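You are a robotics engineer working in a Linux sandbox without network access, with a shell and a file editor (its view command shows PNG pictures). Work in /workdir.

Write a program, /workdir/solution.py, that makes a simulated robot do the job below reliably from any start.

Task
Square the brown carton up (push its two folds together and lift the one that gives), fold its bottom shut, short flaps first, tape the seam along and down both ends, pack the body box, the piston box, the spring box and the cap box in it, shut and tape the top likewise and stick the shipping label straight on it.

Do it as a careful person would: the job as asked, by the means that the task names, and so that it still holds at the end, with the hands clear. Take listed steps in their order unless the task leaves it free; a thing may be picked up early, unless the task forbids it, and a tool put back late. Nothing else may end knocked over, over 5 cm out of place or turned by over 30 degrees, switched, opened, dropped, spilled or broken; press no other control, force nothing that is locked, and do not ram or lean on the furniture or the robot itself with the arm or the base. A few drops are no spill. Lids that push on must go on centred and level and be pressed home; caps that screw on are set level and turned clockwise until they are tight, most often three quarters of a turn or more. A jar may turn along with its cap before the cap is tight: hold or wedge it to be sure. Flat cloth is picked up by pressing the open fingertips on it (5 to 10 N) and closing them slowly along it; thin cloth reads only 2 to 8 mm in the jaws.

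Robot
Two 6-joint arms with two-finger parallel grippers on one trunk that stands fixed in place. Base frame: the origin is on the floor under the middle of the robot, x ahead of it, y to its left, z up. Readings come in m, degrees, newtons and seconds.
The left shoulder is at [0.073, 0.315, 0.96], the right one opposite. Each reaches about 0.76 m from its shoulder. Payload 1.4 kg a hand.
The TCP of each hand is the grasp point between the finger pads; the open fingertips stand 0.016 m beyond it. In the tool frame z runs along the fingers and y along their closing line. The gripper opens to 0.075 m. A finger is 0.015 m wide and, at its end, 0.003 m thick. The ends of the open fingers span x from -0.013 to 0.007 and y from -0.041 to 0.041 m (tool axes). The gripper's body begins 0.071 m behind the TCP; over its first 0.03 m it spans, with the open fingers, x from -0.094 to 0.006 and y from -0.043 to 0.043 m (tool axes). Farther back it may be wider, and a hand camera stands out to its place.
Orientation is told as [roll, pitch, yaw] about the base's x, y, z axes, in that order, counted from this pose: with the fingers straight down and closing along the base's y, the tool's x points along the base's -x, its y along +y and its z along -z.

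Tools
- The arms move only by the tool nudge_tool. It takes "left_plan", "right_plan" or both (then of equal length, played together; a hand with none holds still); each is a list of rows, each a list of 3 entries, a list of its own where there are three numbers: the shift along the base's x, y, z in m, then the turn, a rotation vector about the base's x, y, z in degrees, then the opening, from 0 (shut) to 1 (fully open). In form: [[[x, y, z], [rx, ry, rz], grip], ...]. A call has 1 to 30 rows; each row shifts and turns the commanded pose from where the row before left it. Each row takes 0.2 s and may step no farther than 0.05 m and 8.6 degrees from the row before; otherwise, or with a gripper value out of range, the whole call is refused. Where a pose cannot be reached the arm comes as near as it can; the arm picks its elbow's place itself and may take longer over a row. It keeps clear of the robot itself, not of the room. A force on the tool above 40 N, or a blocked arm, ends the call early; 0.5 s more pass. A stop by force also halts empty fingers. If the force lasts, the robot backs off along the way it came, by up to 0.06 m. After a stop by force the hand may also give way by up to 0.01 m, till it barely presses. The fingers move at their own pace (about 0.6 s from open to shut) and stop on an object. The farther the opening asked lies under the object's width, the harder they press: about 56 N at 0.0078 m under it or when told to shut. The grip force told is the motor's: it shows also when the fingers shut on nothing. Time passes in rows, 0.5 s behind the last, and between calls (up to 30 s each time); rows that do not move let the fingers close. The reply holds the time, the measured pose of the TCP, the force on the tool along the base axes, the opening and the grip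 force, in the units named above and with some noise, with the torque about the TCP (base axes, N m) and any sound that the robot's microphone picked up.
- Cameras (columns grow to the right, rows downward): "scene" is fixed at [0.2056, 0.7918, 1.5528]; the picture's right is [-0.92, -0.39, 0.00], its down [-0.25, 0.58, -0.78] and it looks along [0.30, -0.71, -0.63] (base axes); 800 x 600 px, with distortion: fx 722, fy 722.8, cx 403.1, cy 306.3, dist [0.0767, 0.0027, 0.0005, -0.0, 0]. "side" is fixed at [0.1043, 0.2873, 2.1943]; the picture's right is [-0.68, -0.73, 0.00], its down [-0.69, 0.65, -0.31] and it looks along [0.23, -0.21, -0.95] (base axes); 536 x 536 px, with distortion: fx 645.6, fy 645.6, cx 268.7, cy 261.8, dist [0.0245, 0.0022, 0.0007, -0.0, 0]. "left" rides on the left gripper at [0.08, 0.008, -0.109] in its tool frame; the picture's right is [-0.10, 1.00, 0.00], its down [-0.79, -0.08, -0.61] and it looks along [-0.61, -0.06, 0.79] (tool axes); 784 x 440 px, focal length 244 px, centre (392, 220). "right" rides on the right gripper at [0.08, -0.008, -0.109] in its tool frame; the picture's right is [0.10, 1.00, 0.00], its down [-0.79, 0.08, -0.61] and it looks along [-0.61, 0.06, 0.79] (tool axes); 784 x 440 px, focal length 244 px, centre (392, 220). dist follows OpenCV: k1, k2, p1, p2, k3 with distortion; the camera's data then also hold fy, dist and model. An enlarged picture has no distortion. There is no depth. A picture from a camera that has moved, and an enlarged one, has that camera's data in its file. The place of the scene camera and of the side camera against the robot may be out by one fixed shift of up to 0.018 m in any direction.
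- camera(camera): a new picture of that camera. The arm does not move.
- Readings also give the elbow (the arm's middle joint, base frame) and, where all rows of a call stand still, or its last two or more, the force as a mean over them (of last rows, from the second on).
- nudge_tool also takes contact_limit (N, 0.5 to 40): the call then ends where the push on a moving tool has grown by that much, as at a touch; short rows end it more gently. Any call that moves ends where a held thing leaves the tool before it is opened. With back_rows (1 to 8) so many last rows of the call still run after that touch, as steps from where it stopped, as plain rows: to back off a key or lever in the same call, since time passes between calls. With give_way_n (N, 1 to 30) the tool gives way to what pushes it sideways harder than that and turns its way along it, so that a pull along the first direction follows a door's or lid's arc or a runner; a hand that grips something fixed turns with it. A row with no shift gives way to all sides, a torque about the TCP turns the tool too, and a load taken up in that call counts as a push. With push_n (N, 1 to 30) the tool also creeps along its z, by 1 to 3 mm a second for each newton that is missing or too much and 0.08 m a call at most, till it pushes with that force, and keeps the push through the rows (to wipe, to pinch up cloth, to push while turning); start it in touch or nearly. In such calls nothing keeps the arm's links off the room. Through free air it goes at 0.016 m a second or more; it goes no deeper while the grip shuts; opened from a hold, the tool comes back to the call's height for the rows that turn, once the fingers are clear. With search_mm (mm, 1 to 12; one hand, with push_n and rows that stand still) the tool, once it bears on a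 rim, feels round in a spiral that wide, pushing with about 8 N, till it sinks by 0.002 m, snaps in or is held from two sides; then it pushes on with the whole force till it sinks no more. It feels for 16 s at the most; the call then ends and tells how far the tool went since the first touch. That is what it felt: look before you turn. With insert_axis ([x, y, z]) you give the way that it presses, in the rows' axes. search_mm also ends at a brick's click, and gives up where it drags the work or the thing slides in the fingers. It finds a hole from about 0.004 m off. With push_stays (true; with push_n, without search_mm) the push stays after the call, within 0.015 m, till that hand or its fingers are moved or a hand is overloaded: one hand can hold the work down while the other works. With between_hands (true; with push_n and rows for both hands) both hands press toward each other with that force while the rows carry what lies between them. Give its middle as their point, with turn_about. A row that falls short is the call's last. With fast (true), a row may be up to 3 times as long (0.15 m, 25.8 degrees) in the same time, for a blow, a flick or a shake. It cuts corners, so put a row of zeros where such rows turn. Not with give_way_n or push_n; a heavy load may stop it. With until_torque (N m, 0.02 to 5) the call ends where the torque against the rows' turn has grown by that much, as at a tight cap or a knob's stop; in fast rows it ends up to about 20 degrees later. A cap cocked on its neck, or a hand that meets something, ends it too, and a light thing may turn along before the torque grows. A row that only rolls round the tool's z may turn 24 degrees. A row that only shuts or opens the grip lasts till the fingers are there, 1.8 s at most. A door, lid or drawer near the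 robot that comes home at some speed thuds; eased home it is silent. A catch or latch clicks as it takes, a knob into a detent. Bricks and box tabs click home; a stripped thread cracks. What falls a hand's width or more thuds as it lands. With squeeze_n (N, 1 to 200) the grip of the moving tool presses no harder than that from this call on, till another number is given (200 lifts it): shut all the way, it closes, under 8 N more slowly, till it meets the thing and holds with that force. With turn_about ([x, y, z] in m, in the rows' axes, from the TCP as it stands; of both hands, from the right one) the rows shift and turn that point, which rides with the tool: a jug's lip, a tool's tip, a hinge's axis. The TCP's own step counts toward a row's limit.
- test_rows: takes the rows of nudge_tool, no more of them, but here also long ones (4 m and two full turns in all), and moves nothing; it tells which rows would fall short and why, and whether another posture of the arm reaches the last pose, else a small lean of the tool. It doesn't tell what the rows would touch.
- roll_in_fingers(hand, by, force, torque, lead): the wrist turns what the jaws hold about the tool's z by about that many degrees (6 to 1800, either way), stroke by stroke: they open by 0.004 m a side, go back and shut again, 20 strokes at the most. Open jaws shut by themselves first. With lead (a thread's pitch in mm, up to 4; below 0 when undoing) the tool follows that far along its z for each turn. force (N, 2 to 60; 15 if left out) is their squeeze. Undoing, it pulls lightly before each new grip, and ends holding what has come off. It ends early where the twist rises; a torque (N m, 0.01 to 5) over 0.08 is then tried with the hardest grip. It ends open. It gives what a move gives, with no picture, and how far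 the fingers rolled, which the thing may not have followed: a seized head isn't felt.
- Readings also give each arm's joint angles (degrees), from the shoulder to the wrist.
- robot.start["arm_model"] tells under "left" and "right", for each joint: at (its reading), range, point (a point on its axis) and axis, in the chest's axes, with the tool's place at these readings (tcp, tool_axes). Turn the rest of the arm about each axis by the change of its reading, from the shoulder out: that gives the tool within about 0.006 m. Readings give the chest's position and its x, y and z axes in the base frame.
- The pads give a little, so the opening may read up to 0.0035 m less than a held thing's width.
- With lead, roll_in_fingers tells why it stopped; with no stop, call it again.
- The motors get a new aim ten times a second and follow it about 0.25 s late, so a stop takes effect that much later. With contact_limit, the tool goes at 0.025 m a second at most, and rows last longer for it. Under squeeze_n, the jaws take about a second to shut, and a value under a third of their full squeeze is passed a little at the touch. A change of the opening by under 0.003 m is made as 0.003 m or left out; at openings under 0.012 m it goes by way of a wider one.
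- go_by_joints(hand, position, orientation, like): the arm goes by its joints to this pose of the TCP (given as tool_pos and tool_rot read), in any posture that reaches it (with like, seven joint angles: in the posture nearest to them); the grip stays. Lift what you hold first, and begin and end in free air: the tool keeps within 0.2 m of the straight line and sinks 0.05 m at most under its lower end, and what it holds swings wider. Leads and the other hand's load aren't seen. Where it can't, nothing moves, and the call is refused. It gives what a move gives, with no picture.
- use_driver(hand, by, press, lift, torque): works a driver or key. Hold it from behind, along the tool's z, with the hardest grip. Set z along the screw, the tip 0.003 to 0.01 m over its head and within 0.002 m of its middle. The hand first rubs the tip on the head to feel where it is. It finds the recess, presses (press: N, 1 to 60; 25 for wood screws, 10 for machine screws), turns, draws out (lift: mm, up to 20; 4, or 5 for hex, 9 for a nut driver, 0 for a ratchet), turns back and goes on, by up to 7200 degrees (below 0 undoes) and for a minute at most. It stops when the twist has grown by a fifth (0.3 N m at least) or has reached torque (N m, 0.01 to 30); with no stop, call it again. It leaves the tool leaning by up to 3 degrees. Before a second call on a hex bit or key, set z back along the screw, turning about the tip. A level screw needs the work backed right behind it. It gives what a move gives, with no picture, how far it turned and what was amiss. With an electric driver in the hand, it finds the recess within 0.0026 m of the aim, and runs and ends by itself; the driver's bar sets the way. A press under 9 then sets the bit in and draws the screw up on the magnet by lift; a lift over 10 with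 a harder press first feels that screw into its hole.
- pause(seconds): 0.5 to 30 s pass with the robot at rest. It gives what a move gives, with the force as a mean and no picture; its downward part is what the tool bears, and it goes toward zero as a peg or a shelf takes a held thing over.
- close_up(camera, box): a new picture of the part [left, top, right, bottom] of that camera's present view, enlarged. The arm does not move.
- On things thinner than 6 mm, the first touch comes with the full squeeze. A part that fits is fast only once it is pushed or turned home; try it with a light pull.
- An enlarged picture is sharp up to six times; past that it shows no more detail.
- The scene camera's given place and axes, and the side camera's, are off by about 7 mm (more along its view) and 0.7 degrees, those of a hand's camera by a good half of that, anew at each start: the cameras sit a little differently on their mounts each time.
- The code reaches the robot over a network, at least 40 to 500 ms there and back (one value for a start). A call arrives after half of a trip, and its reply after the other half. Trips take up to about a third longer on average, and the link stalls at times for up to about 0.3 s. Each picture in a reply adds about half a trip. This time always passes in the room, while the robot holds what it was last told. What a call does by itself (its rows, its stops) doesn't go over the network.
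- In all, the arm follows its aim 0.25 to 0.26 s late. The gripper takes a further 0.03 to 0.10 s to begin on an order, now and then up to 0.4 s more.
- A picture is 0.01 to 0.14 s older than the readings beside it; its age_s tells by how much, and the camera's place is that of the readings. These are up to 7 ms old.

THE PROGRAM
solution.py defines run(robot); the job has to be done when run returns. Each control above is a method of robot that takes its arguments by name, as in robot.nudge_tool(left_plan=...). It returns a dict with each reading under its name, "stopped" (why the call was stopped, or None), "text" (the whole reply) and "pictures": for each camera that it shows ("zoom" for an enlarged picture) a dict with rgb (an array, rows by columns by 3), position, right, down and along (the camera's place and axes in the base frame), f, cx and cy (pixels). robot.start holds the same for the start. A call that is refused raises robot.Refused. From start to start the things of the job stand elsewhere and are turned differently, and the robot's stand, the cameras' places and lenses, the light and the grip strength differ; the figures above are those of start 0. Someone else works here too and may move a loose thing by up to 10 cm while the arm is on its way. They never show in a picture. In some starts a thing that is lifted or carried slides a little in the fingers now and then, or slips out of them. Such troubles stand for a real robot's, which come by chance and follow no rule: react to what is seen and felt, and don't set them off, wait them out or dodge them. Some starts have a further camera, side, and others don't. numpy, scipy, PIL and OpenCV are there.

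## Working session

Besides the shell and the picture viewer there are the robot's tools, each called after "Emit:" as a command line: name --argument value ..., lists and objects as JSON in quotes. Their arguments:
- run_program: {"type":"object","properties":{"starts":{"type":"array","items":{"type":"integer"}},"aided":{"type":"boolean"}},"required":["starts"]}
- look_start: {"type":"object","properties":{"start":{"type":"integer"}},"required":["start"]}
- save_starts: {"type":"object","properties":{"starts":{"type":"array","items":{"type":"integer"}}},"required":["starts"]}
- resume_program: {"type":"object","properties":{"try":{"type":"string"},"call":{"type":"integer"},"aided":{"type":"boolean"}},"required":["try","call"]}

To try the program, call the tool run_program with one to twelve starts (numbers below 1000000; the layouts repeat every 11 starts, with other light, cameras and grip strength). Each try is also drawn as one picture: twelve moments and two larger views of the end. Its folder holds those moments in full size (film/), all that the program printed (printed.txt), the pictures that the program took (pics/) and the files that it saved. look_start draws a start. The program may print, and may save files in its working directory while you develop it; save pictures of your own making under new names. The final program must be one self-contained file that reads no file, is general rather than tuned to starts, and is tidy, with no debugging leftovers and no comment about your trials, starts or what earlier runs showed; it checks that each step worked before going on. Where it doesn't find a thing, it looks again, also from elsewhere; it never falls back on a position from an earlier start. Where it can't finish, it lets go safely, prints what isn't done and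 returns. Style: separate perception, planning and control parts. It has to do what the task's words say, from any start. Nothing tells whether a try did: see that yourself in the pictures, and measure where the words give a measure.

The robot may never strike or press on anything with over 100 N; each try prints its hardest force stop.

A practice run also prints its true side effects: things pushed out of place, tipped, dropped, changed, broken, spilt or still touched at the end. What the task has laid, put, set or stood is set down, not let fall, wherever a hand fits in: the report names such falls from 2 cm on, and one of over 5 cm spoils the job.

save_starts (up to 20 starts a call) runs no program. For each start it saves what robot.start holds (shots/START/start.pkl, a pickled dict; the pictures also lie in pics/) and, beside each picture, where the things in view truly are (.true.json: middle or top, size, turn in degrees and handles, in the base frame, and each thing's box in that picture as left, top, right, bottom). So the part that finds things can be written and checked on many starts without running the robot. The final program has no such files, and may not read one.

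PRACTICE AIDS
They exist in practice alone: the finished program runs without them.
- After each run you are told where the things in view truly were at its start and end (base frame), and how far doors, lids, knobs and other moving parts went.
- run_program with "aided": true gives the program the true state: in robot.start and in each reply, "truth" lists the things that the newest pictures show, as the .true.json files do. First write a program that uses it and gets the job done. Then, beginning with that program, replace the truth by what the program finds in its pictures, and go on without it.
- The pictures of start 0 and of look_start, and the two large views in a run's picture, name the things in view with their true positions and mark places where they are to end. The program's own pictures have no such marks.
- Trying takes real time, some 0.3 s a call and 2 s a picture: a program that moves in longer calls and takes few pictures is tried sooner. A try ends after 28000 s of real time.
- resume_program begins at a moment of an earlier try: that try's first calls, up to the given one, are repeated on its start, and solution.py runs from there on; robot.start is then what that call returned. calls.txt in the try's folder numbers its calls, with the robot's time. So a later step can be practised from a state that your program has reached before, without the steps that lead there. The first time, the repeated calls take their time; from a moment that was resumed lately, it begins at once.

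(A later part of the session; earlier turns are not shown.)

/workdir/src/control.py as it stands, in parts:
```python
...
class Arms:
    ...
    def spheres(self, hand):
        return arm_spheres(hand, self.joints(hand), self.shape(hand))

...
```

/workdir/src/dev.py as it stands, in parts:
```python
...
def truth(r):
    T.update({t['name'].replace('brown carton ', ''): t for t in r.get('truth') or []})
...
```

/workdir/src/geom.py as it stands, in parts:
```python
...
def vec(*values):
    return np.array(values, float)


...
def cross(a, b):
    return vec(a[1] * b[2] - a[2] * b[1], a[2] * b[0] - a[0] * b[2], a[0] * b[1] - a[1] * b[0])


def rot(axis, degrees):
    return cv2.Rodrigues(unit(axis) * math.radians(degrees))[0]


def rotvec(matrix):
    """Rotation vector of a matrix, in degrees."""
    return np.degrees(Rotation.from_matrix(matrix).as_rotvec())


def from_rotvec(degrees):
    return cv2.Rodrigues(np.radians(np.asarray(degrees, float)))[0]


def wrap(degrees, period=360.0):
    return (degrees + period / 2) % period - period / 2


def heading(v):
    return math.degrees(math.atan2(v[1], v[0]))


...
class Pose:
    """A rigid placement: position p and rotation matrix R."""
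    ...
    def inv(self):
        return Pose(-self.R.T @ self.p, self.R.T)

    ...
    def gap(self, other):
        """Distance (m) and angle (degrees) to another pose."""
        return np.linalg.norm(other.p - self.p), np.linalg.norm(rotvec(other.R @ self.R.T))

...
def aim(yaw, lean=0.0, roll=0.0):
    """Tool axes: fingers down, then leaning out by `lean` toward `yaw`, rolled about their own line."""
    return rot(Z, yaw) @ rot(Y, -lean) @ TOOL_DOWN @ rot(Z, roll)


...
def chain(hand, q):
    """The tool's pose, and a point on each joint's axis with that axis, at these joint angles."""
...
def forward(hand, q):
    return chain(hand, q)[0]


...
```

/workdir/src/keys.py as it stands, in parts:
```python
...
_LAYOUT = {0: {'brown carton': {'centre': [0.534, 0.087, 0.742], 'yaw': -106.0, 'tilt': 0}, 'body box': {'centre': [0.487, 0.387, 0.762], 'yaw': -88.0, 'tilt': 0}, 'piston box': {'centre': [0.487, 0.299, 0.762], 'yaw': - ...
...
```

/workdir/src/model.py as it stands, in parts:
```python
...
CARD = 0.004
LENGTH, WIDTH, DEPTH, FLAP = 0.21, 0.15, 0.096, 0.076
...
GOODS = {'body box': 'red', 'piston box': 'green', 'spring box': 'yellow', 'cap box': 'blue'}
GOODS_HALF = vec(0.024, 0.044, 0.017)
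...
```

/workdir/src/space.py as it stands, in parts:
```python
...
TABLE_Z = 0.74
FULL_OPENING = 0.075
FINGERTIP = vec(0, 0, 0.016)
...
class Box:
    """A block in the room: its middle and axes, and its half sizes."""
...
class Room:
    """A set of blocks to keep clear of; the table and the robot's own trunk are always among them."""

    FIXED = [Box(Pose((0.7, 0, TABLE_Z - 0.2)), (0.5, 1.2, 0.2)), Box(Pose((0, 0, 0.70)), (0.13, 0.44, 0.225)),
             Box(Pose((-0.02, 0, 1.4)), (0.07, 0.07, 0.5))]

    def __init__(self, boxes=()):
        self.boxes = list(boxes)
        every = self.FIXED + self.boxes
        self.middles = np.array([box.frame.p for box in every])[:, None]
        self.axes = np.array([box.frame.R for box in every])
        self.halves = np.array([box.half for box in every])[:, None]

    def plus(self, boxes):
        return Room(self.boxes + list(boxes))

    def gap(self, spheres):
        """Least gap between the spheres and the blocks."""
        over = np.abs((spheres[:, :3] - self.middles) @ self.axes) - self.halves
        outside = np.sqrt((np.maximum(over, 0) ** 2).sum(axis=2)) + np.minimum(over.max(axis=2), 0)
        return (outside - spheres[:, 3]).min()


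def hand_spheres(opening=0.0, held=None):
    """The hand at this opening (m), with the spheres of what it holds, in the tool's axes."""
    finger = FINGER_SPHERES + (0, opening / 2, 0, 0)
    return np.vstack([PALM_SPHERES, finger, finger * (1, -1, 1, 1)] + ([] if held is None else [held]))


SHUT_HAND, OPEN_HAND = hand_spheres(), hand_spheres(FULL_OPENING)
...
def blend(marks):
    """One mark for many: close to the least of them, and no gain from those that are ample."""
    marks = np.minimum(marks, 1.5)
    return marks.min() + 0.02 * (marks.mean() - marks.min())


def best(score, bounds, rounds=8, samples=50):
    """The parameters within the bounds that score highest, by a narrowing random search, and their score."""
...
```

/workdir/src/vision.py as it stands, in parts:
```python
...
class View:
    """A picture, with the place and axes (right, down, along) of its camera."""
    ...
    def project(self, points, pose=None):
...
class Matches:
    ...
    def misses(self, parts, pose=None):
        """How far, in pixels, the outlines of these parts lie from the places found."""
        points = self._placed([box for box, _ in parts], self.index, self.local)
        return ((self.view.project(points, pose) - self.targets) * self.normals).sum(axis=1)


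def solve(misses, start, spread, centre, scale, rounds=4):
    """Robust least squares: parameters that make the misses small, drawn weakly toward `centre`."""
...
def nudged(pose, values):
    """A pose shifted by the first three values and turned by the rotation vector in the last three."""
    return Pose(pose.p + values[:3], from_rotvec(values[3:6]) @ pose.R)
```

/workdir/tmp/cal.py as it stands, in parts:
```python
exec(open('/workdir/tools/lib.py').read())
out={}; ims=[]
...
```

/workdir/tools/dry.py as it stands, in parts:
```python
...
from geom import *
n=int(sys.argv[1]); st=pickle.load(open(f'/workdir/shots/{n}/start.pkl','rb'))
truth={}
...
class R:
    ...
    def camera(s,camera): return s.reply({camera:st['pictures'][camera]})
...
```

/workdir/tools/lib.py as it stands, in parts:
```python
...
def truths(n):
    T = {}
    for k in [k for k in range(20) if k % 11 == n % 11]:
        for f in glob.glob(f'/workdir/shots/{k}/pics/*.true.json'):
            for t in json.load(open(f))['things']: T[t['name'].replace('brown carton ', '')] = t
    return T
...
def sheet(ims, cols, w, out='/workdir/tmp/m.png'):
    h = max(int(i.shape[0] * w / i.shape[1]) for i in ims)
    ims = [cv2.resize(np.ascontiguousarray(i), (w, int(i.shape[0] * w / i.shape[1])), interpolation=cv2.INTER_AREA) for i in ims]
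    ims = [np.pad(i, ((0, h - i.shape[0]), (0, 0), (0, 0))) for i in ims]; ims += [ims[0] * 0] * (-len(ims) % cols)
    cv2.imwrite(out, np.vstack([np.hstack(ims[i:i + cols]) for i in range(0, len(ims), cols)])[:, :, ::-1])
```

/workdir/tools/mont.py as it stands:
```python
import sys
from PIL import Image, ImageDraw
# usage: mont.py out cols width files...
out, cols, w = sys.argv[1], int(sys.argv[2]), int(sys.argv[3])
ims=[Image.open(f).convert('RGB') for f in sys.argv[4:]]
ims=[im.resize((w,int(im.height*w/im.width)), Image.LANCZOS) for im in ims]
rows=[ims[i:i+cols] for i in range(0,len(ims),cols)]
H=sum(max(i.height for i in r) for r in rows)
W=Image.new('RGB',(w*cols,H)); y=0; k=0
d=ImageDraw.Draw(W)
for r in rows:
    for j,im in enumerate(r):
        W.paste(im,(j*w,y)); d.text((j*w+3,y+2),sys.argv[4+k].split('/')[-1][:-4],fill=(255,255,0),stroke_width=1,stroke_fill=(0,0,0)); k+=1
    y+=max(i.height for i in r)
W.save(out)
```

View /workdir/start0/pics/000_scene.png

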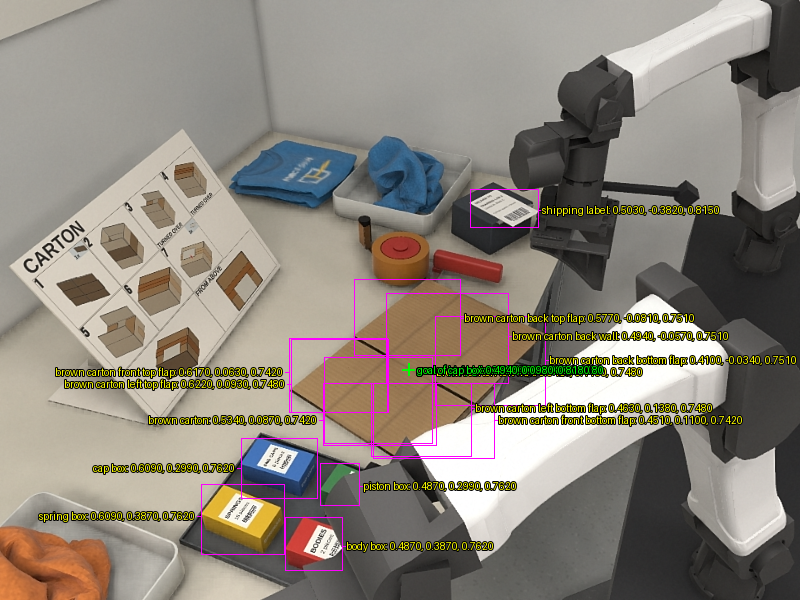

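```bash
cd /workdir; cat > tmp/cal2.py <<'EOF'
import io,contextlib
with contextlib.redirect_stdout(io.StringIO()): exec(open('/workdir/tmp/cal.py').read())
def grav(hand,q):
    tool,pts,axes=chain(hand,q)
    ms=[((pts[1]+pts[2])/2,1.5,2),((pts[2]+pts[3])/2,1.0,3),((pts[3]+pts[4])/2,0.45,4),(tool*vec(-0.044,0,-0.14),0.4,5),(tool*vec(-0.02,0,-0.09),0.7,6)]
    t=np.zeros(6)
    for c,m,n in ms:
        t[:n]+=(np.cross(c-pts[:n],-9.8*m*Z)*axes[:n]).sum(1)
    return t
keys=[k for k,v in out.items() if v[4]>40 and v[4]/v[5]>0.5]
groups=sorted({k[:2] for k in keys}); print(len(keys))
for k in keys:
    v=out[k]; mount=forward(k[1],v[0]).inv()*Pose(v[1],v[2]); out[k]=v+(mount,grav(k[1],v[0]))
print(out[keys[0]][8],out[keys[5]][8],out[keys[0]][8].R)
print(np.array([out[k][9] for k in keys[:20]]).round(2))
def cam(k,p,mode):
    v=out[k]; g=groups.index(k[:2]); a=p[18*g:18*g+18]; c=p[18*len(groups):]
    q=v[0]+a[:6]
    if mode>=1: q=q+c[:6]*v[9]
    if mode>=2: q=q+c[6:12]*np.tanh(v[9]/0.05)
    if mode>=3: q=q+a[12:18]*np.tanh(v[9]/0.05)
    return forward(k[1],q)*v[8]*Pose(a[6:9]*1e-3,from_rotvec(a[9:12]))
for mode in range(4):
    def res(p): return np.concatenate([out[k][6].misses(out[k][7],cam(k,p,mode)) for k in keys])
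    sp=np.r_[np.tile(np.r_[[2]*6,[2.5]*3,[0.4]*3,[0.3]*6],len(groups)),[0.3,.3,.3,2,2,2],[0.5]*6]
    p=np.zeros(len(sp))
    for s in (8,3,1): p=solve(res,p,sp,np.zeros(len(sp)),s,2)
    e=res(p); print('mode',mode,'median',np.median(abs(e)),'<1',(abs(e)<1).mean(),'<2',(abs(e)<2).mean(),p[-12:].round(2))
    D=[]
    for k in keys:
        v=out[k]; own=nudged(Pose(v[1],v[2]),v[3])*v[8].inv(); mod=cam(k,p,mode)*v[8].inv()
        D.append(np.r_[1000*(own.p-mod.p),rotvec(own.R@mod.R.T)])
    print('  tcp rms',np.sqrt((np.array(D)**2).mean(0)).round(2),'med',np.median(abs(np.array(D)),0).round(2))
    for g,G in enumerate(groups): print('  ',G,p[18*g:18*g+(18 if mode==3 else 12)].round(1))
EOF
time python3 tmp/cal2.py
```

```text
120
Pose([0.0805, 0.0084, -0.11], [-142.4, -0.0, -84.4]) Pose([0.0793, 0.0082, -0.1089], [-142.3, -0.0, -84.3]) [[-0.098 -0.788 -0.608]
 [ 0.995 -0.078 -0.06 ]
 [-0.    -0.611  0.792]]
[[ 0.    5.05  4.83 -0.19  0.07 -0.03]
 [ 0.    4.04  5.12  0.08 -0.17  0.04]
 [ 0.    5.78  5.03  0.12  0.05 -0.01]
 [ 0.    4.04  5.56  0.74  0.19 -0.06]
 [ 0.    4.49  4.87  0.63  0.04 -0.01]
 [ 0.    1.37  5.88  0.81 -0.18  0.05]
 [ 0.    3.09  5.2   0.51  0.02 -0.03]
 [ 0.    1.58  5.7   0.72  0.08 -0.07]
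 [ 0.    4.18  5.4   0.34  0.06 -0.03]
 [ 0.    6.94  6.09  1.04  0.13 -0.1 ]
 [ 0.    8.53  5.17  0.15  0.14 -0.01]
 [ 0.   10.86  5.18  0.15 -0.11  0.  ]
 [ 0.    7.38  5.08  0.05 -0.22  0.05]
 [ 0.   10.53  4.3  -0.5  -0.54  0.14]
 [ 0.    2.36  5.29  1.17 -0.18 -0.11]
 [ 0.    6.19  4.92  1.39 -0.11 -0.15]
 [ 0.    4.32  5.27  1.48 -0.04 -0.15]
 [ 0.    1.37  6.32  1.48  0.03 -0.14]
 [ 0.    6.34  3.54  0.3   0.51 -0.14]
 [ 0.    4.22  4.96  1.17 -0.03  0.1 ]]
mode 0 median 1.0155360057918834 <1 0.4936553417928776 <2 0.7754809660253786 [0. 0. 0. 0. 0. 0. 0. 0. 0. 0. 0. 0.]
  tcp rms [2.08 3.02 3.72 0.39 0.5  0.34] med [1.22 1.74 2.57 0.32 0.37 0.25]
   (3, 'left') [ 0.5 -0.3  0.5  0.4  1.3  1.  -5.2  1.9 -5.6 -0.4  0.   0.4]
   (3, 'right') [ 0.3 -0.6  0.8 -2.3 -1.2 -1.8  3.2  0.5 -5.9 -0.2 -0.  -0.4]
   (5, 'left') [ 0.   0.  -0.4  1.  -0.3  0.3  2.5 -2.9  3.9 -0.3  0.3 -0. ]
   (5, 'right') [ 0.4  0.3 -0.  -0.9  0.6 -1.8  0.6  5.8 -5.6 -0.2 -0.3 -0.4]
   (16, 'left') [ 0.   0.  -0.3  0.9 -0.3  0.8  1.3  3.4 -3.6 -0.4  0.5  0.3]
   (16, 'right') [ 0.4  0.3 -0.  -0.9  0.7 -1.6  0.6 -1.8 -4.9  0.1 -0.  -0.1]
mode 1 median 0.94388979991691 <1 0.5213364715513713 <2 0.7987617683176422 [ 0.    0.03  0.13  0.24 -0.18  2.15  0.    0.    0.    0.    0.    0.  ]
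  tcp rms [1.96 3.1  3.26 0.41 0.42 0.31] med [1.23 1.67 2.26 0.31 0.29 0.23]
   (3, 'left') [ 0.5 -0.5 -0.3  0.5  1.4  1.1 -4.8  0.5 -5.1 -0.5 -0.1  0.2]
   (3, 'right') [ 0.3 -1.2  0.4 -2.6 -1.1 -1.9  3.1 -0.  -4.3 -0.1  0.  -0.3]
   (5, 'left') [ 0.1 -0.2 -1.2  1.  -0.2  0.3  3.  -3.8  4.6 -0.3  0.2 -0.1]
   (5, 'right') [ 0.5 -0.1 -0.7 -1.   0.7 -1.9  0.6  4.1 -5.5 -0.4 -0.3 -0.4]
   (16, 'left') [ 0.1 -0.2 -1.   0.8 -0.1  0.8  1.7  2.2 -3.1 -0.4  0.5  0.2]
   (16, 'right') [ 0.5 -0.1 -0.6 -1.1  0.8 -1.7  0.3 -3.2 -4.8  0.  -0.  -0.1]
mode 2 median 0.8881637399876359 <1 0.5474826033565289 <2 0.8126790830945558 [ 0.    0.03  0.12  0.11 -0.11  1.57  0.   -0.1  -0.13  0.32 -0.01  0.01]
  tcp rms [1.94 2.94 3.17 0.4  0.42 0.32] med [1.08 1.54 2.14 0.3  0.3  0.23]
   (3, 'left') [ 0.5 -0.4 -0.2  0.4  1.3  1.1 -5.1  0.5 -4.9 -0.6 -0.2  0.2]
   (3, 'right') [ 0.3 -1.   0.6 -2.8 -1.1 -1.9  3.1  0.6 -4.7 -0.1  0.  -0.3]
   (5, 'left') [ 0.1 -0.1 -0.9  0.9 -0.2  0.3  3.4 -3.8  4.8 -0.3  0.1 -0.2]
   (5, 'right') [ 0.4  0.  -0.5 -1.3  0.7 -1.9  0.7  4.9 -5.7 -0.3 -0.3 -0.4]
   (16, 'left') [ 0.1 -0.1 -0.7  0.7 -0.1  0.8  2.1  2.3 -2.9 -0.5  0.4  0.1]
   (16, 'right') [ 0.5  0.  -0.4 -1.4  0.7 -1.6  0.4 -2.6 -4.9  0.1 -0.  -0.1]
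mode 3 median 0.8829409463725846 <1 0.5517294310274253 <2 0.8185120753172329 [ 0.    0.03  0.11  0.12 -0.18  1.25  0.   -0.11 -0.1   0.24  0.02  0.04]
  tcp rms [1.92 3.   3.15 0.39 0.43 0.32] med [1.02 1.58 2.01 0.28 0.29 0.21]
   (3, 'left') [ 0.5 -0.3 -0.2  0.4  1.3  1.1 -4.9  0.8 -5.1 -0.6 -0.2  0.2  0.  -0.  -0.   0.  -0.1  0. ]
   (3, 'right') [ 0.1 -1.4  1.  -2.6 -1.4 -1.9  3.1 -0.6 -3.3 -0.1  0.1 -0.3  0.  -0.   0.  -0.1  0.2 -0. ]
   (5, 'left') [ 0.1  0.2 -1.   0.9 -0.2  0.3  3.3 -3.6  4.4 -0.4  0.  -0.3  0.   0.  -0.   0.1 -0.1  0.1]
   (5, 'right') [ 0.4 -0.2 -0.3 -1.2  0.7 -1.9  0.5  4.6 -5.1 -0.3 -0.3 -0.3  0.  -0.  -0.  -0.   0.1 -0. ]
   (16, 'left') [ 0.1  0.  -0.8  0.7 -0.1  0.8  2.2  2.4 -3.1 -0.5  0.3  0.   0.   0.  -0.   0.1 -0.1  0. ]
   (16, 'right') [ 0.5 -0.1 -0.2 -1.4  0.7 -1.6  0.5 -2.2 -4.6  0.1 -0.  -0.1  0.  -0.  -0.  -0.  -0.  -0.1]
real	0m40.108s
user	0m41.336s
sys	0m1.439s
```

```bash
cd /workdir
cat tools/rect.py; cat > tmp/top.py <<'EOF'
exec(open('/workdir/tools/lib.py').read())
ims=[]
for n in range(11):
    st=pickle.load(open(f'/workdir/shots/{n}/start.pkl','rb')); v=View(st['pictures']['side'])
    xs=np.arange(1.05,0.1,-0.0025); ys=np.arange(0.85,-0.8,-0.0025)
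    P=np.array([[x,y,0.74] for x in xs for y in ys]); im=cv2.remap(v.rgb,v.project(P).reshape(len(xs),len(ys),2).astype(np.float32),None,cv2.INTER_LINEAR)
    for x in (0.3,0.5,0.7,0.9): cv2.line(im,(0,int((1.05-x)/0.0025)),(20,int((1.05-x)/0.0025)),(255,0,0)); 
    for x in (0.3,0.5,0.7,0.9):
        for y in np.arange(-0.6,0.7,0.2): cv2.circle(im,(int((0.85-y)/0.0025),int((1.05-x)/0.0025)),2,(255,0,255),-1)
    cv2.putText(im,str(n),(5,25),0,1,(255,255,0),2); ims.append(im)
sheet(ims,3,640)
EOF
python3 tmp/top.py
```

```text
import sys,json,pickle; sys.path.insert(0,'/workdir/src')
from geom import *
def loadpic(f):
    import os
    rgb=cv2.imread(f)[:,:,::-1]
    if os.path.exists(f[:-4]+'.pkl'): pic=pickle.load(open(f[:-4]+'.pkl','rb'))['pic']
    else: pic=json.load(open(f[:-4]+'.json'))
    pic={k:(np.array(v) if isinstance(v,list) else v) for k,v in pic.items()}; pic['rgb']=rgb
    return pic
def proj(pic,pts):
    d=np.asarray(pts)-pic['position']; z=d@pic['along']
    x=(d@pic['right'])/z; y=(d@pic['down'])/z
    k=1
    if 'dist' in pic:
        r2=x*x+y*y; k=1+pic['dist'][0]*r2+pic['dist'][1]*r2*r2
    return np.stack([pic['cx']+pic['f']*x*k, pic['cy']+pic.get('fy',pic['f'])*y*k],-1)
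def rect(pic,F,xr,yr,res=0.0004,grid=0.02):
    xs=np.arange(xr[0],xr[1],res); ys=np.arange(yr[1],yr[0],-res)
    P=np.stack(list(np.meshgrid(xs,ys))+[np.zeros((len(ys),len(xs)))],-1)
    uv=proj(pic,F*P).astype(np.float32)
    im=cv2.remap(np.ascontiguousarray(pic['rgb']),uv[...,0],uv[...,1],cv2.INTER_LINEAR)
    if grid:
        for x in np.arange(math.ceil(xr[0]/grid)*grid,xr[1],grid):
            for y in np.arange(math.ceil(yr[0]/grid)*grid,yr[1],grid):
                cv2.drawMarker(im,(int((x-xr[0])/res),int((yr[1]-y)/res)),(0,255,255) if abs(x)>1e-6 and abs(y)>1e-6 else (0,0,255),cv2.MARKER_CROSS,5)
    return im
```

View /workdir/tmp/m.png

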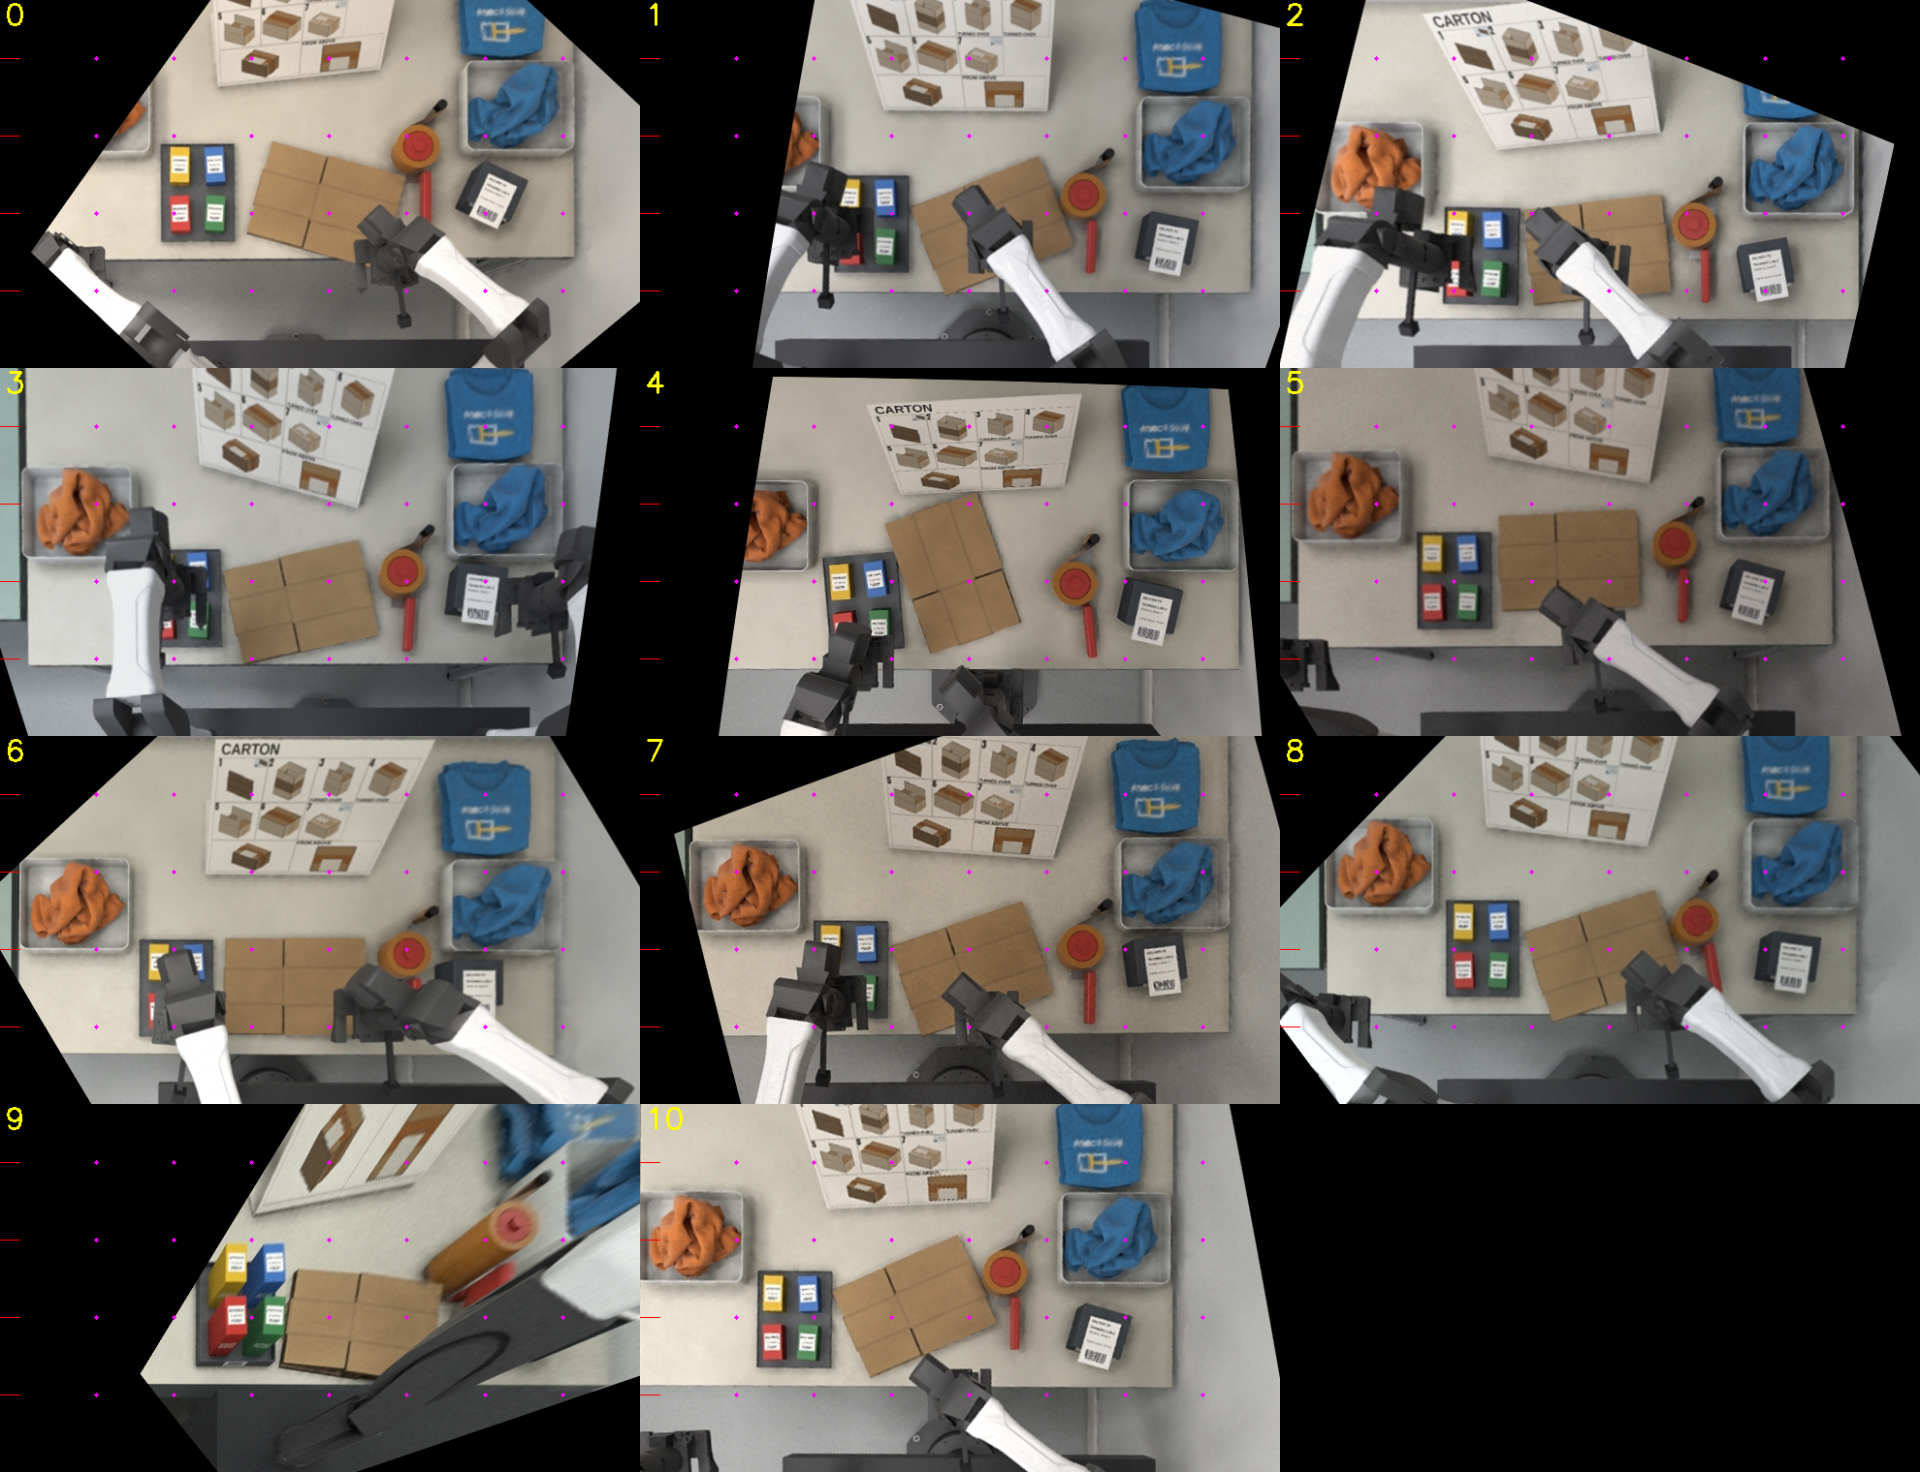

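```bash
cd /workdir; python3 - <<'EOF'
exec(open('/workdir/tools/lib.py').read())
for n in range(11):
    T=truths(n); print(n,[ (k,T[k]['centre'],T[k]['yaw']) for k in T if 'gun' in k or 'feed' in k or 'board' in k])
T=truths(5)
for k,v in T.items(): print(k,{a:b for a,b in v.items() if a not in('name','box')})
EOF
cat runs/021_start5/calls.txt | head -5; ls runs/021_start5 | head -30; tail -5 runs/021_start5/log.txt
```

```text
0 []
1 [('red tape gun', [0.481, -0.298, 0.769], -2.0)]
2 [('red tape gun', [0.423, -0.217, 0.769], 1.0), ('label feeder', [0.357, -0.383, 0.777], -80.0)]
3 [('label feeder', [0.448, -0.34, 0.777], -97.0), ('red tape gun', [0.461, -0.164, 0.769], -3.0)]
4 [('red tape gun', [0.472, -0.261, 0.769], 6.0)]
5 [('red tape gun', [0.538, -0.175, 0.769], -2.0)]
6 [('label feeder', [0.403, -0.33, 0.777], -90.0), ('red tape gun', [0.443, -0.185, 0.769], 0.0)]
7 []
8 [('red tape gun', [0.522, -0.212, 0.769], 10.0)]
9 []
10 [('red tape gun', [0.576, -0.1, 0.769], 0.0)]
brown carton {'centre': [0.545, 0.173, 0.742], 'size': [0.21, 0.096, 0.004], 'yaw': -88.0, 'tilt': 0, 'foot_top_z': [0.74, 0.743]}
body box {'centre': [0.437, 0.437, 0.762], 'size': [0.048, 0.088, 0.034], 'yaw': -88.0, 'tilt': 0, 'foot_top_z': [0.745, 0.779]}
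inside {'top': [0.503, 0.172, 0.818], 'size': [0.198, 0.138], 'yaw': -88.0}
piston box {'centre': [0.437, 0.349, 0.762], 'size': [0.048, 0.088, 0.034], 'yaw': -93.0, 'tilt': 0, 'foot_top_z': [0.745, 0.779]}
spring box {'centre': [0.559, 0.437, 0.762], 'size': [0.048, 0.088, 0.034], 'yaw': -91.0, 'tilt': 0, 'foot_top_z': [0.745, 0.779]}
cap box {'centre': [0.559, 0.349, 0.762], 'size': [0.048, 0.088, 0.034], 'yaw': -87.0, 'tilt': 0, 'foot_top_z': [0.745, 0.779]}
shipping label {'centre': [0.433, -0.351, 0.815], 'size': [0.076, 0.114, 0.0], 'yaw': -106.0, 'tilt': 0, 'foot_top_z': [0.814, 0.816]}
back bottom flap {'centre': [0.464, 0.021, 0.751], 'handles': [[0.435, -0.014, 0.751]], 'moves': 'turns', 'axis': [0.03, -1.0, 0.0], 'pivot': [0.502, 0.022, 0.751], 'now': 0.0, 'shut_open': [90.0, 0.0]}
right bottom flap {'centre': [0.468, -0.009, 0.744], 'handles': [[0.438, 0.014, 0.744]], 'moves': 'turns', 'axis': [-0.03, 1.0, -0.03], 'pivot': [0.507, -0.008, 0.744], 'now': -0.0, 'shut_open': [90.0, 0.0]}
front bottom flap {'centre': [0.459, 0.171, 0.742], 'handles': [[0.428, 0.204, 0.742]], 'moves': 'turns', 'axis': [-0.03, 1.0, 0.0], 'pivot': [0.497, 0.172, 0.742], 'now': 0.0, 'shut_open': [90.0, 0.0]}
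left bottom flap {'centre': [0.462, 0.201, 0.748], 'handles': [[0.433, 0.176, 0.749]], 'moves': 'turns', 'axis': [0.03, -1.0, 0.03], 'pivot': [0.5, 0.202, 0.748], 'now': 0.0, 'shut_open': [90.0, 0.0]}
back wall {'centre': [0.55, 0.023, 0.751], 'moves': 'turns', 'axis': [-1.0, -0.03, 0.0], 'pivot': [0.553, -0.082, 0.749], 'now': 178.0, 'shut_open': [90.0, 0.0]}
left wall {'centre': [0.544, 0.203, 0.748], 'moves': 'turns', 'axis': [-1.0, -0.03, 0.0], 'pivot': [0.547, 0.128, 0.749], 'now': 2.0, 'shut_open': [90.0, 0.0]}
red tape gun {'centre': [0.538, -0.175, 0.769], 'size': [0.307, 0.125, 0.058], 'yaw': -2.0, 'tilt': 0, 'foot_top_z': [0.74, 0.798], 'handles': [[0.444, -0.19, 0.769]]}
grey goods tray {'centre': [0.498, 0.393, 0.745], 'size': [0.19, 0.25, 0.011], 'yaw': -90.0, 'tilt': 0, 'foot_top_z': [0.74, 0.751]}
back top flap {'centre': [0.636, 0.026, 0.751], 'handles': [[0.666, 0.027, 0.751]], 'moves': 'turns', 'axis': [-0.03, 1.0, 0.0], 'pivot': [0.598, 0.025, 0.751], 'now': 0.0, 'shut_open': [90.0, 0.0]}
1 5.4 s nudge_tool
2 8.2 s nudge_tool
3 8.3 s camera
4 11.4 s nudge_tool
5 11.5 s camera
calls.txt
film
film.png
left00.pkl
left00.png
left01.pkl
left01.png
left02.pkl
left02.png
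left03.pkl
left03.png
left04.pkl
left04.png
left05.pkl
left05.png
left06.pkl
left06.png
left07.pkl
left07.png
left08.pkl
left08.png
left09.pkl
left09.png
left10.pkl
left10.png
left11.pkl
left11.png
left12.pkl
left12.png
left13.pkl
   ! 36  ['the right forearm leant on something, up to 15 N']
   ! 38  ['the right forearm leant on something, up to 15 N']
   ! 40  ['the right forearm leant on something, up to 15 N']
   ! 42  ['the right forearm leant on something, up to 14 N']
   ! 43  ['the right forearm leant on something, up to 15 N']
```

```bash
cd /workdir; python3 - <<'EOF'
import re
s=open('src/space.py').read()
s=s.replace('''    """A set of blocks to keep clear of; the table and the robot's own trunk are always among them."""

    FIXED = [Box(Pose((0.7, 0, TABLE_Z - 0.2)), (0.5, 1.2, 0.2)), Box(Pose((0, 0, 0.70)), (0.13, 0.44, 0.225)),
             Box(Pose((-0.02, 0, 1.4)), (0.07, 0.07, 0.5))]

    def __init__(self, boxes=()):
        self.boxes = list(boxes)
        every = self.FIXED + self.boxes
        self.middles = np.array([box.frame.p for box in every])[:, None]
        self.axes = np.array([box.frame.R for box in every])
        self.halves = np.array([box.half for box in every])[:, None]

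    def plus(self, boxes):
        return Room(self.boxes + list(boxes))
''','''    """A set of blocks to keep clear of."""

    def __init__(self, boxes):
        self.boxes = list(boxes)
        self.middles = np.array([box.frame.p for box in self.boxes])[:, None]
        self.axes = np.array([box.frame.R for box in self.boxes])
        self.halves = np.array([box.half for box in self.boxes])[:, None]

    def plus(self, boxes):
        return Room(self.boxes + list(boxes))
''')
s=s.replace('''def hand_spheres(''','''TABLE = Box(Pose((0.7, 0, TABLE_Z - 0.2)), (0.5, 1.2, 0.2))
TRUNK = [Box(Pose((0, 0, 0.70)), (0.13, 0.44, 0.225)), Box(Pose((-0.02, 0, 1.4)), (0.07, 0.07, 0.5))]


def hand_spheres(''',1)
open('src/space.py','w').write(s)
EOF
cat >> src/model.py <<'EOF'


TRAY_HALF = vec(0.095, 0.125, 0.0055)
FEEDER_HALF = vec(0.06, 0.059, 0.0375)
LABEL_HALF = vec(0.038, 0.057, 0.0003)
GUN_HEIGHT = 0.029
ROLL, ROLLER, HANDLE = vec(0.03, 0.008, 0), vec(0.142, -0.052, 0), vec(-0.093, -0.015, 0)


def gun_boxes(pose):
    """The tape gun as blocks. Its axes: x from the handle to the nose, z along the axle of the roll."""
    roll = [Box(Pose(ROLL, rot(Z, angle)), (0.052, 0.030, GUN_HEIGHT)) for angle in (0, 60, 120)]
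    nose = Box(Pose((0.115, -0.032, 0), rot(Z, -35)), (0.045, 0.015, GUN_HEIGHT))
    return [box.moved(pose) for box in roll + [nose, Box(Pose(HANDLE), (0.0625, 0.011, 0.017))]]
EOF
cat > src/world_dev.py <<'EOF'


class World:
    """Development stand-in for perception: the truth."""
    GUN = {0: (0.595, -0.225, 0), 7: (0.467, -0.293, 0), 9: (0.535, -0.29, 0)}
    OFFSETS = {5: ([0, 0, -.35, .95, -.3, .5], [.4, .3, 0, -.9, .65, -1.7]), 3: ([.5, -.3, .5, .4, 1.3, 1], [.3, -.6, .8, -2.3, -1.2, -1.8])}

    def __init__(self, n):
        L = dict(_LAYOUT[n % 11]); P = lambda k: Pose(L[k]['centre'], rot(Z, L[k]['yaw']))
        self.n = n
        self.tray, self.label = P('grey goods tray'), P('shipping label')
        self.goods = {k: P(k) for k in GOODS}
        self.gun = P('red tape gun') if 'red tape gun' in L else Pose((*self.GUN[n % 11][:2], 0.769), rot(Z, self.GUN[n % 11][2]))
        self.carton, self.opening, self.flaps = P('brown carton'), 2.0, {}
        self.edge = self.tray.p[0] - 0.163

    def fixtures(self):
        x, y = self.tray.p[0], self.label.p[1]
        board = Box(Pose((x + 0.25, self.tray.p[1] - 0.30, TABLE_Z), rot(Y, 25)) * Pose((0.05, 0, 0.18)), (0.05, 0.26, 0.19))
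        return TRUNK + [board, Box(self.tray, TRAY_HALF), Box(self.label * Pose((0, 0.013, -0.0375)), FEEDER_HALF + (0, 0.013, 0)),
                        Box(Pose((x + 0.22, y - 0.07, TABLE_Z)), (0.125, 0.16, 0.08)), Box(Pose((0.5, y - 0.22 - 0.2, 1.0)), (1, 0.2, 1))]

    def clutter(self, gun=True):
        return self.fixtures() + [Box(pose, GOODS_HALF) for pose in self.goods.values()] + (gun_boxes(self.gun) if gun else [])

    def carton_boxes(self):
        return list(carton_boxes(self.carton, self.opening, self.flaps).values())

    def room(self, gun=True):
        return Room([TABLE] + self.clutter(gun) + self.carton_boxes())

    def see_carton(self, arms):
        r = arms.robot.camera(camera='side')
        if 'truth' not in r or DRY: return
        F = {t['name'].replace('brown carton ', ''): t for t in r['truth']}
        if 'left wall' in T: self.opening = T['left wall']['now']
        if 'left wall' not in F and 'back wall' in F: self.opening = 180 - F['back wall']['now']
        for w in ('front', 'back', 'left', 'right'):
            for e, name in ((-1, 'bottom'), (1, 'top')):
                if '%s %s flap' % (w, name) in T: self.flaps[w, e] = T['%s %s flap' % (w, name)]['now']
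        B = carton_boxes(Pose(), self.opening, self.flaps); a, b = [], []
        for k, box in B.items():
            name = 'brown carton' if k == 'front' else k + ' wall' if isinstance(k, str) else '%s %s flap' % (k[0], 'top' if k[1] > 0 else 'bottom')
            if name in F: a.append(box.frame.p); b.append(F[name]['centre'])
        a, b = np.array(a), np.array(b)
        u, _, v = np.linalg.svd((b - b.mean(0)).T @ (a - a.mean(0))); R = u @ np.diag([1, 1, np.linalg.det(u @ v)]) @ v
        self.carton = Pose(b.mean(0) - R @ a.mean(0), R)
        log('   carton', self.carton.p, 'x', R[:, 0].round(2), 'y', R[:, 1].round(2), 'open %.0f' % self.opening, ' '.join('%s%s=%.0f' % (w.replace('back', 'k')[0], 'bt'[e > 0], v) for (w, e), v in sorted(self.flaps.items(), key=lambda i: i[0][::-1]) if abs(v) > 1.5), 'n', len(a), 'fit %.4f' % np.abs(self.carton * a - b).max())
DRY = os.getcwd().endswith('dry')
EOF
cat > src/plan.py <<'EOF'


# ---------------------------------------------------------------------------
# Planning: where the hands go for each step
# ---------------------------------------------------------------------------

def touching(point, axes, tip=FINGERTIP):
    """The tool's pose with these axes that brings a point of the tool to a place."""
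    return Pose(point - axes @ tip, axes)


def outline(boxes, spacing=0.03):
    """Small spheres along the long edges of flat blocks, to test them for room."""
    points = []
    for box in boxes:
        a, b = (np.linspace(-half, half, int(2 * half / spacing) + 2) for half in box.half[:2])
        points += [box.frame * vec(x, y, 0) for x in a for y in b if x in a[[0, -1]] or y in b[[0, -1]]]
    return np.column_stack([points, np.full(len(points), CARD / 2)])


def placed(pose, spheres):
    return np.column_stack([pose * spheres[:, :3], spheres[:, 3]])


BLANK_MIDDLE = vec(WIDTH / 2, 0, 0.004)
BLANK_RIM = outline([Box(Pose(BLANK_MIDDLE), ((LENGTH + WIDTH) / 2, DEPTH / 2 + FLAP, 0))], 0.025)
OUTER_TIP = FINGERTIP - (0, FULL_OPENING / 2, 0)


def flat_pose(x, y, yaw):
    """The pose of a flat blank with its middle here."""
    return Pose((x, y, TABLE_Z + CARD / 2), rot(Z, yaw)) * Pose(-BLANK_MIDDLE * (1, 1, 0))


class Squaring:
    """The left hand pins the bottom layer by the ledge of its flap; the right pushes the far fold in and lifts it."""

    BOUNDS = [(-0.02, 0.025), (20, 32), (-12, 12), (-0.032, 0.032), (-10, 40), (-10, 45), (0, 30), (-15, 25)]
    LEDGE = -DEPTH / 2 - FLAP

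    def __init__(self, carton, ledge, lean, twist, along, first_lean, last_lean, roll, turn):
        self.carton, self.ledge, self.along = carton, ledge, along
        self.pin_axes = rot(X, lean) @ aim(0, twist)
        self.lift = first_lean, last_lean, roll, turn

    def pin(self, inward, height):
        """The left hand, so far inside the ledge's edge and so high over the table."""
        return self.carton * touching(vec(self.ledge, self.LEDGE + inward, height - CARD / 2), self.pin_axes)

    def fold(self, opening, shift=(0, 0, 0)):
        """The right hand at the fold when the carton stands this far open."""
        first_lean, last_lean, roll, turn = self.lift
        share, angle = min(opening, 90) / 90, math.radians(opening)
        axes = rot(Y, 14 + roll * min(opening, 110) / 90) @ rot(X, first_lean + share * (last_lean - first_lean)) @ aim(90 + share * turn)
        corner = vec(LENGTH / 2 + WIDTH * math.cos(angle), self.along, CARD / 2 + WIDTH * math.sin(angle))
        below = 0.009 + 0.012 * min(1, opening / 40)
        beside = 0.002 + 0.004 * math.sin(angle) + below * max(0.0, -math.cos(angle)) / math.sin(max(angle, 1))
        return self.carton * touching(corner + (beside, 0, -below) + np.array(shift), axes, OUTER_TIP)

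    def ease(self, clutter, room):
        shapes = {'right': OPEN_HAND}
        marks = [ease(room, self.pin(0.004, 0.004), self.fold(opening), shapes) for opening in (45, 90, 146)]
        return blend(marks + [ease(room, self.pin(-0.02, 0.004), self.fold(2, (0.014, 0, 0)), shapes, clutter)])


OVERBENT = outline([box for name, box in carton_boxes(Pose(), 148, {}).items() if 'left' in name])


def plan_blank(world):
    """Where the flat blank has to lie for both hands to get at it, and to have room for opening it."""
    clutter, room = Room(world.clutter()), Room([TABLE] + world.clutter())
    now = world.carton * BLANK_MIDDLE

    def score(x, y, yaw, *hands):
        carton = flat_pose(x, y, yaw)
        squaring = Squaring(carton, *hands)
        marks = [(clutter.gap(placed(carton, BLANK_RIM)) - 0.004) / 0.012, clutter.gap(placed(carton, OVERBENT)) / 0.012,
                 (squaring.pin(-0.03, 0).p[0] - world.edge - 0.015) / 0.02]
        if min(marks) < -0.5:
            return min(marks)
        moved = math.hypot(x - now[0], y - now[1]) + 0.003 * abs(wrap(yaw - heading(world.carton.R[:, 0])))
        return min(blend(marks + [squaring.ease(clutter, room)]), 1.0) - moved

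    middle = (world.tray.p + world.gun.p) / 2
    bounds = [(world.edge + 0.14, world.edge + 0.3), (middle[1] - 0.06, middle[1] + 0.04), (-110, -55)] + Squaring.BOUNDS
    values, mark = best(score, bounds, 12, 150)
    log('   plan blank', values, mark)  #DEV
    return flat_pose(*values[:3])
EOF
cat > tools/mk.sh <<'EOF'
#!/bin/bash
# mk.sh files : build an experiment into solution.py
cd /workdir; cat src/geom.py src/space.py src/model.py src/vision.py src/plan.py src/control.py src/steps.py src/dev.py src/keys.py src/world_dev.py "$@" > solution.py; python3 -m py_compile solution.py
EOF
touch src/steps.py
cat > tools/off.py <<'EOF'
import os
os.makedirs('/workdir/tmp/dry',exist_ok=True); os.chdir('/workdir/tmp/dry')
exec(''.join(open('/workdir/src/%s.py' % n).read() for n in ('geom','space','model','vision','plan','control','steps','dev','keys','world_dev')))
def log(*a): print(*[round(x,3) if isinstance(x,float) else x for x in a],flush=True)
EOF
cat > tmp/p1.py <<'EOF'
exec(open('/workdir/tools/off.py').read())
for n in map(int,sys.argv[1:]):
    w=World(n); t=time.time(); print(n,(w.carton*BLANK_MIDDLE)[:2],round(heading(w.carton.R[:,0])),end=''); C=plan_blank(w)
EOF
time (python3 tmp/p1.py 0 1 2 3 4 5 > tmp/o1 & python3 tmp/p1.py 6 7 8 9 10 > tmp/o2; wait); cat tmp/o1 tmp/o2
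```

```text
0 [0.513 0.015] -106   plan blank [  0.669   0.046 -92.627  -0.02   26.448  -8.102   0.018  -5.245  14.457  27.411  -0.318] -0.5
1 [ 0.448 -0.061] -69   plan blank [  0.51   -0.05  -85.621   0.025  20.      1.956  -0.026  24.792  43.785  23.075  23.439] -0.5
2 [0.406 0.04 ] -84   plan blank [  0.488   0.039 -83.026  -0.019  30.185   8.842   0.01    1.182  14.877  10.312 -14.617] 0.01
3 [0.436 0.094] -78   plan blank [   0.501    0.089 -107.535   -0.009   31.994   10.628    0.019   19.234   32.528   29.867   14.421] -0.5
4 [0.529 0.056] 19   plan blank [  0.487  -0.009 -83.032  -0.019  31.276  -3.315  -0.009  19.766  32.68   21.629   1.505] -0.5
5 [0.548 0.098] -88   plan blank [  0.521   0.08  -93.837  -0.019  30.68    7.25   -0.005  35.977   8.045  27.052 -14.52 ] 0.277
6 [0.403 0.09 ] -90   plan blank [  0.41    0.078 -94.681  -0.02   23.65    9.577  -0.018   9.795   1.584  26.557 -14.026] 0.353
7 [ 0.445 -0.014] -72   plan blank [  0.466  -0.023 -94.736  -0.017  27.405   9.424  -0.032  24.551  -7.838  25.504 -13.332] 0.635
8 [0.478 0.031] -72   plan blank [  0.503   0.041 -87.693   0.025  26.515  10.407   0.003  22.493  -9.686  25.305   6.52 ] -0.5Traceback (most recent call last):
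  File "/workdir/tmp/p1.py", line 3, in <module>
    w=World(n); t=time.time(); print(n,(w.carton*BLANK_MIDDLE)[:2],round(heading(w.carton.R[:,0])),end=''); C=plan_blank(w)
  File "<string>", line 958, in __init__
  File "<string>", line 956, in <lambda>
KeyError: 'grey goods tray'

real	0m7.654s
user	0m12.889s
sys	0m0.080s
```

```bash
cd /workdir; ls tmp/*.png runs/015_start5 runs/016_start8 runs/002_start0 pics | head -120; cat tmp/gs.py | head -40
```

```text
tmp/all.png
tmp/m.png
tmp/m2.png

pics:

runs/002_start0:
board.png
board_a.png
board_b.png
board_c.png
calls.txt
carton_top.png
feeder.png
feeder_top.png
film
film.png
gun.png
gun_top.png
pics
printed.txt
solution.py

runs/015_start5:
a0.pkl
a0.png
a3.pkl
a3.png
calls.txt
film
film.png
hist.pkl
log.txt
pics
printed.txt
solution.py
states.pkl

runs/016_start8:
calls.txt
film
film.png
g0.pkl
g0.png
g1.pkl
g1.png
g2.pkl
g2.png
g8.pkl
g8.png
g9.pkl
g9.png
hist.pkl
log.txt
pics
printed.txt
solution.py
states.pkl
import sys; sys.path.insert(0,'src')
from geom import *
np.set_printoptions(precision=0,suppress=True,linewidth=150)
ROLLER=vec(0.142,-0.052,0)
def grasp(lam,gx=-0.06,flip=1):
    l=math.radians(lam)
    z=vec(math.sin(l),0,-math.cos(l)); x=-flip*vec(math.cos(l),0,math.sin(l))
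    return Pose((gx,-0.015,0),axes_zx(z,x))
def gun(p,s,beta):
    # roller centre p, travel s, beta: 0 upright, negative = handle leans toward travel
    xg=-Z; yg=-s; R=np.column_stack([xg,yg,np.cross(xg,yg)])
    R=R@rot(Z,-beta)
    return Pose(p-R@ROLLER,R)
def path(c,psi,zt,bA=0):
    s=level(psi); h=0.109+0.011
    P=lambda a,z:vec(c[0],c[1],zt+z)+a*s
    return [gun(P(-h,-0.05),s,bA),gun(P(-h,0.011),s,bA),gun(P(0,0.011),s,-45),gun(P(h,0.011),s,-60),gun(P(h,-0.05),s,-65),gun(P(h,-0.05),s,-30)]
if __name__=='__main__':
  g=gun(vec(0,0,0),X,-60); print(g*vec(-0.093,-0.015,0)*1000)
  for zt in (0.84,0.916):
   for lam in (25,45):
    for c in [(0.38,0.0),(0.38,0.12),(0.46,-0.06),(0.46,0.04),(0.46,0.14),(0.54,0.05)]:
        out=[]
        for psi in range(-180,180,15):
            m=min(inverse('right',G*grasp(lam))[1] for G in path(c,psi,zt))
            if m>-8: out.append('%d:%.0f'%(psi,m))
        print(zt,lam,c,' '.join(out))
```

```bash
cd /workdir; python3 tools/mont.py tmp/m.png 2 800 runs/002_start0/gun.png runs/002_start0/gun_top.png runs/016_start8/g1.png runs/002_start0/board.png
```

```text
(no output)
```

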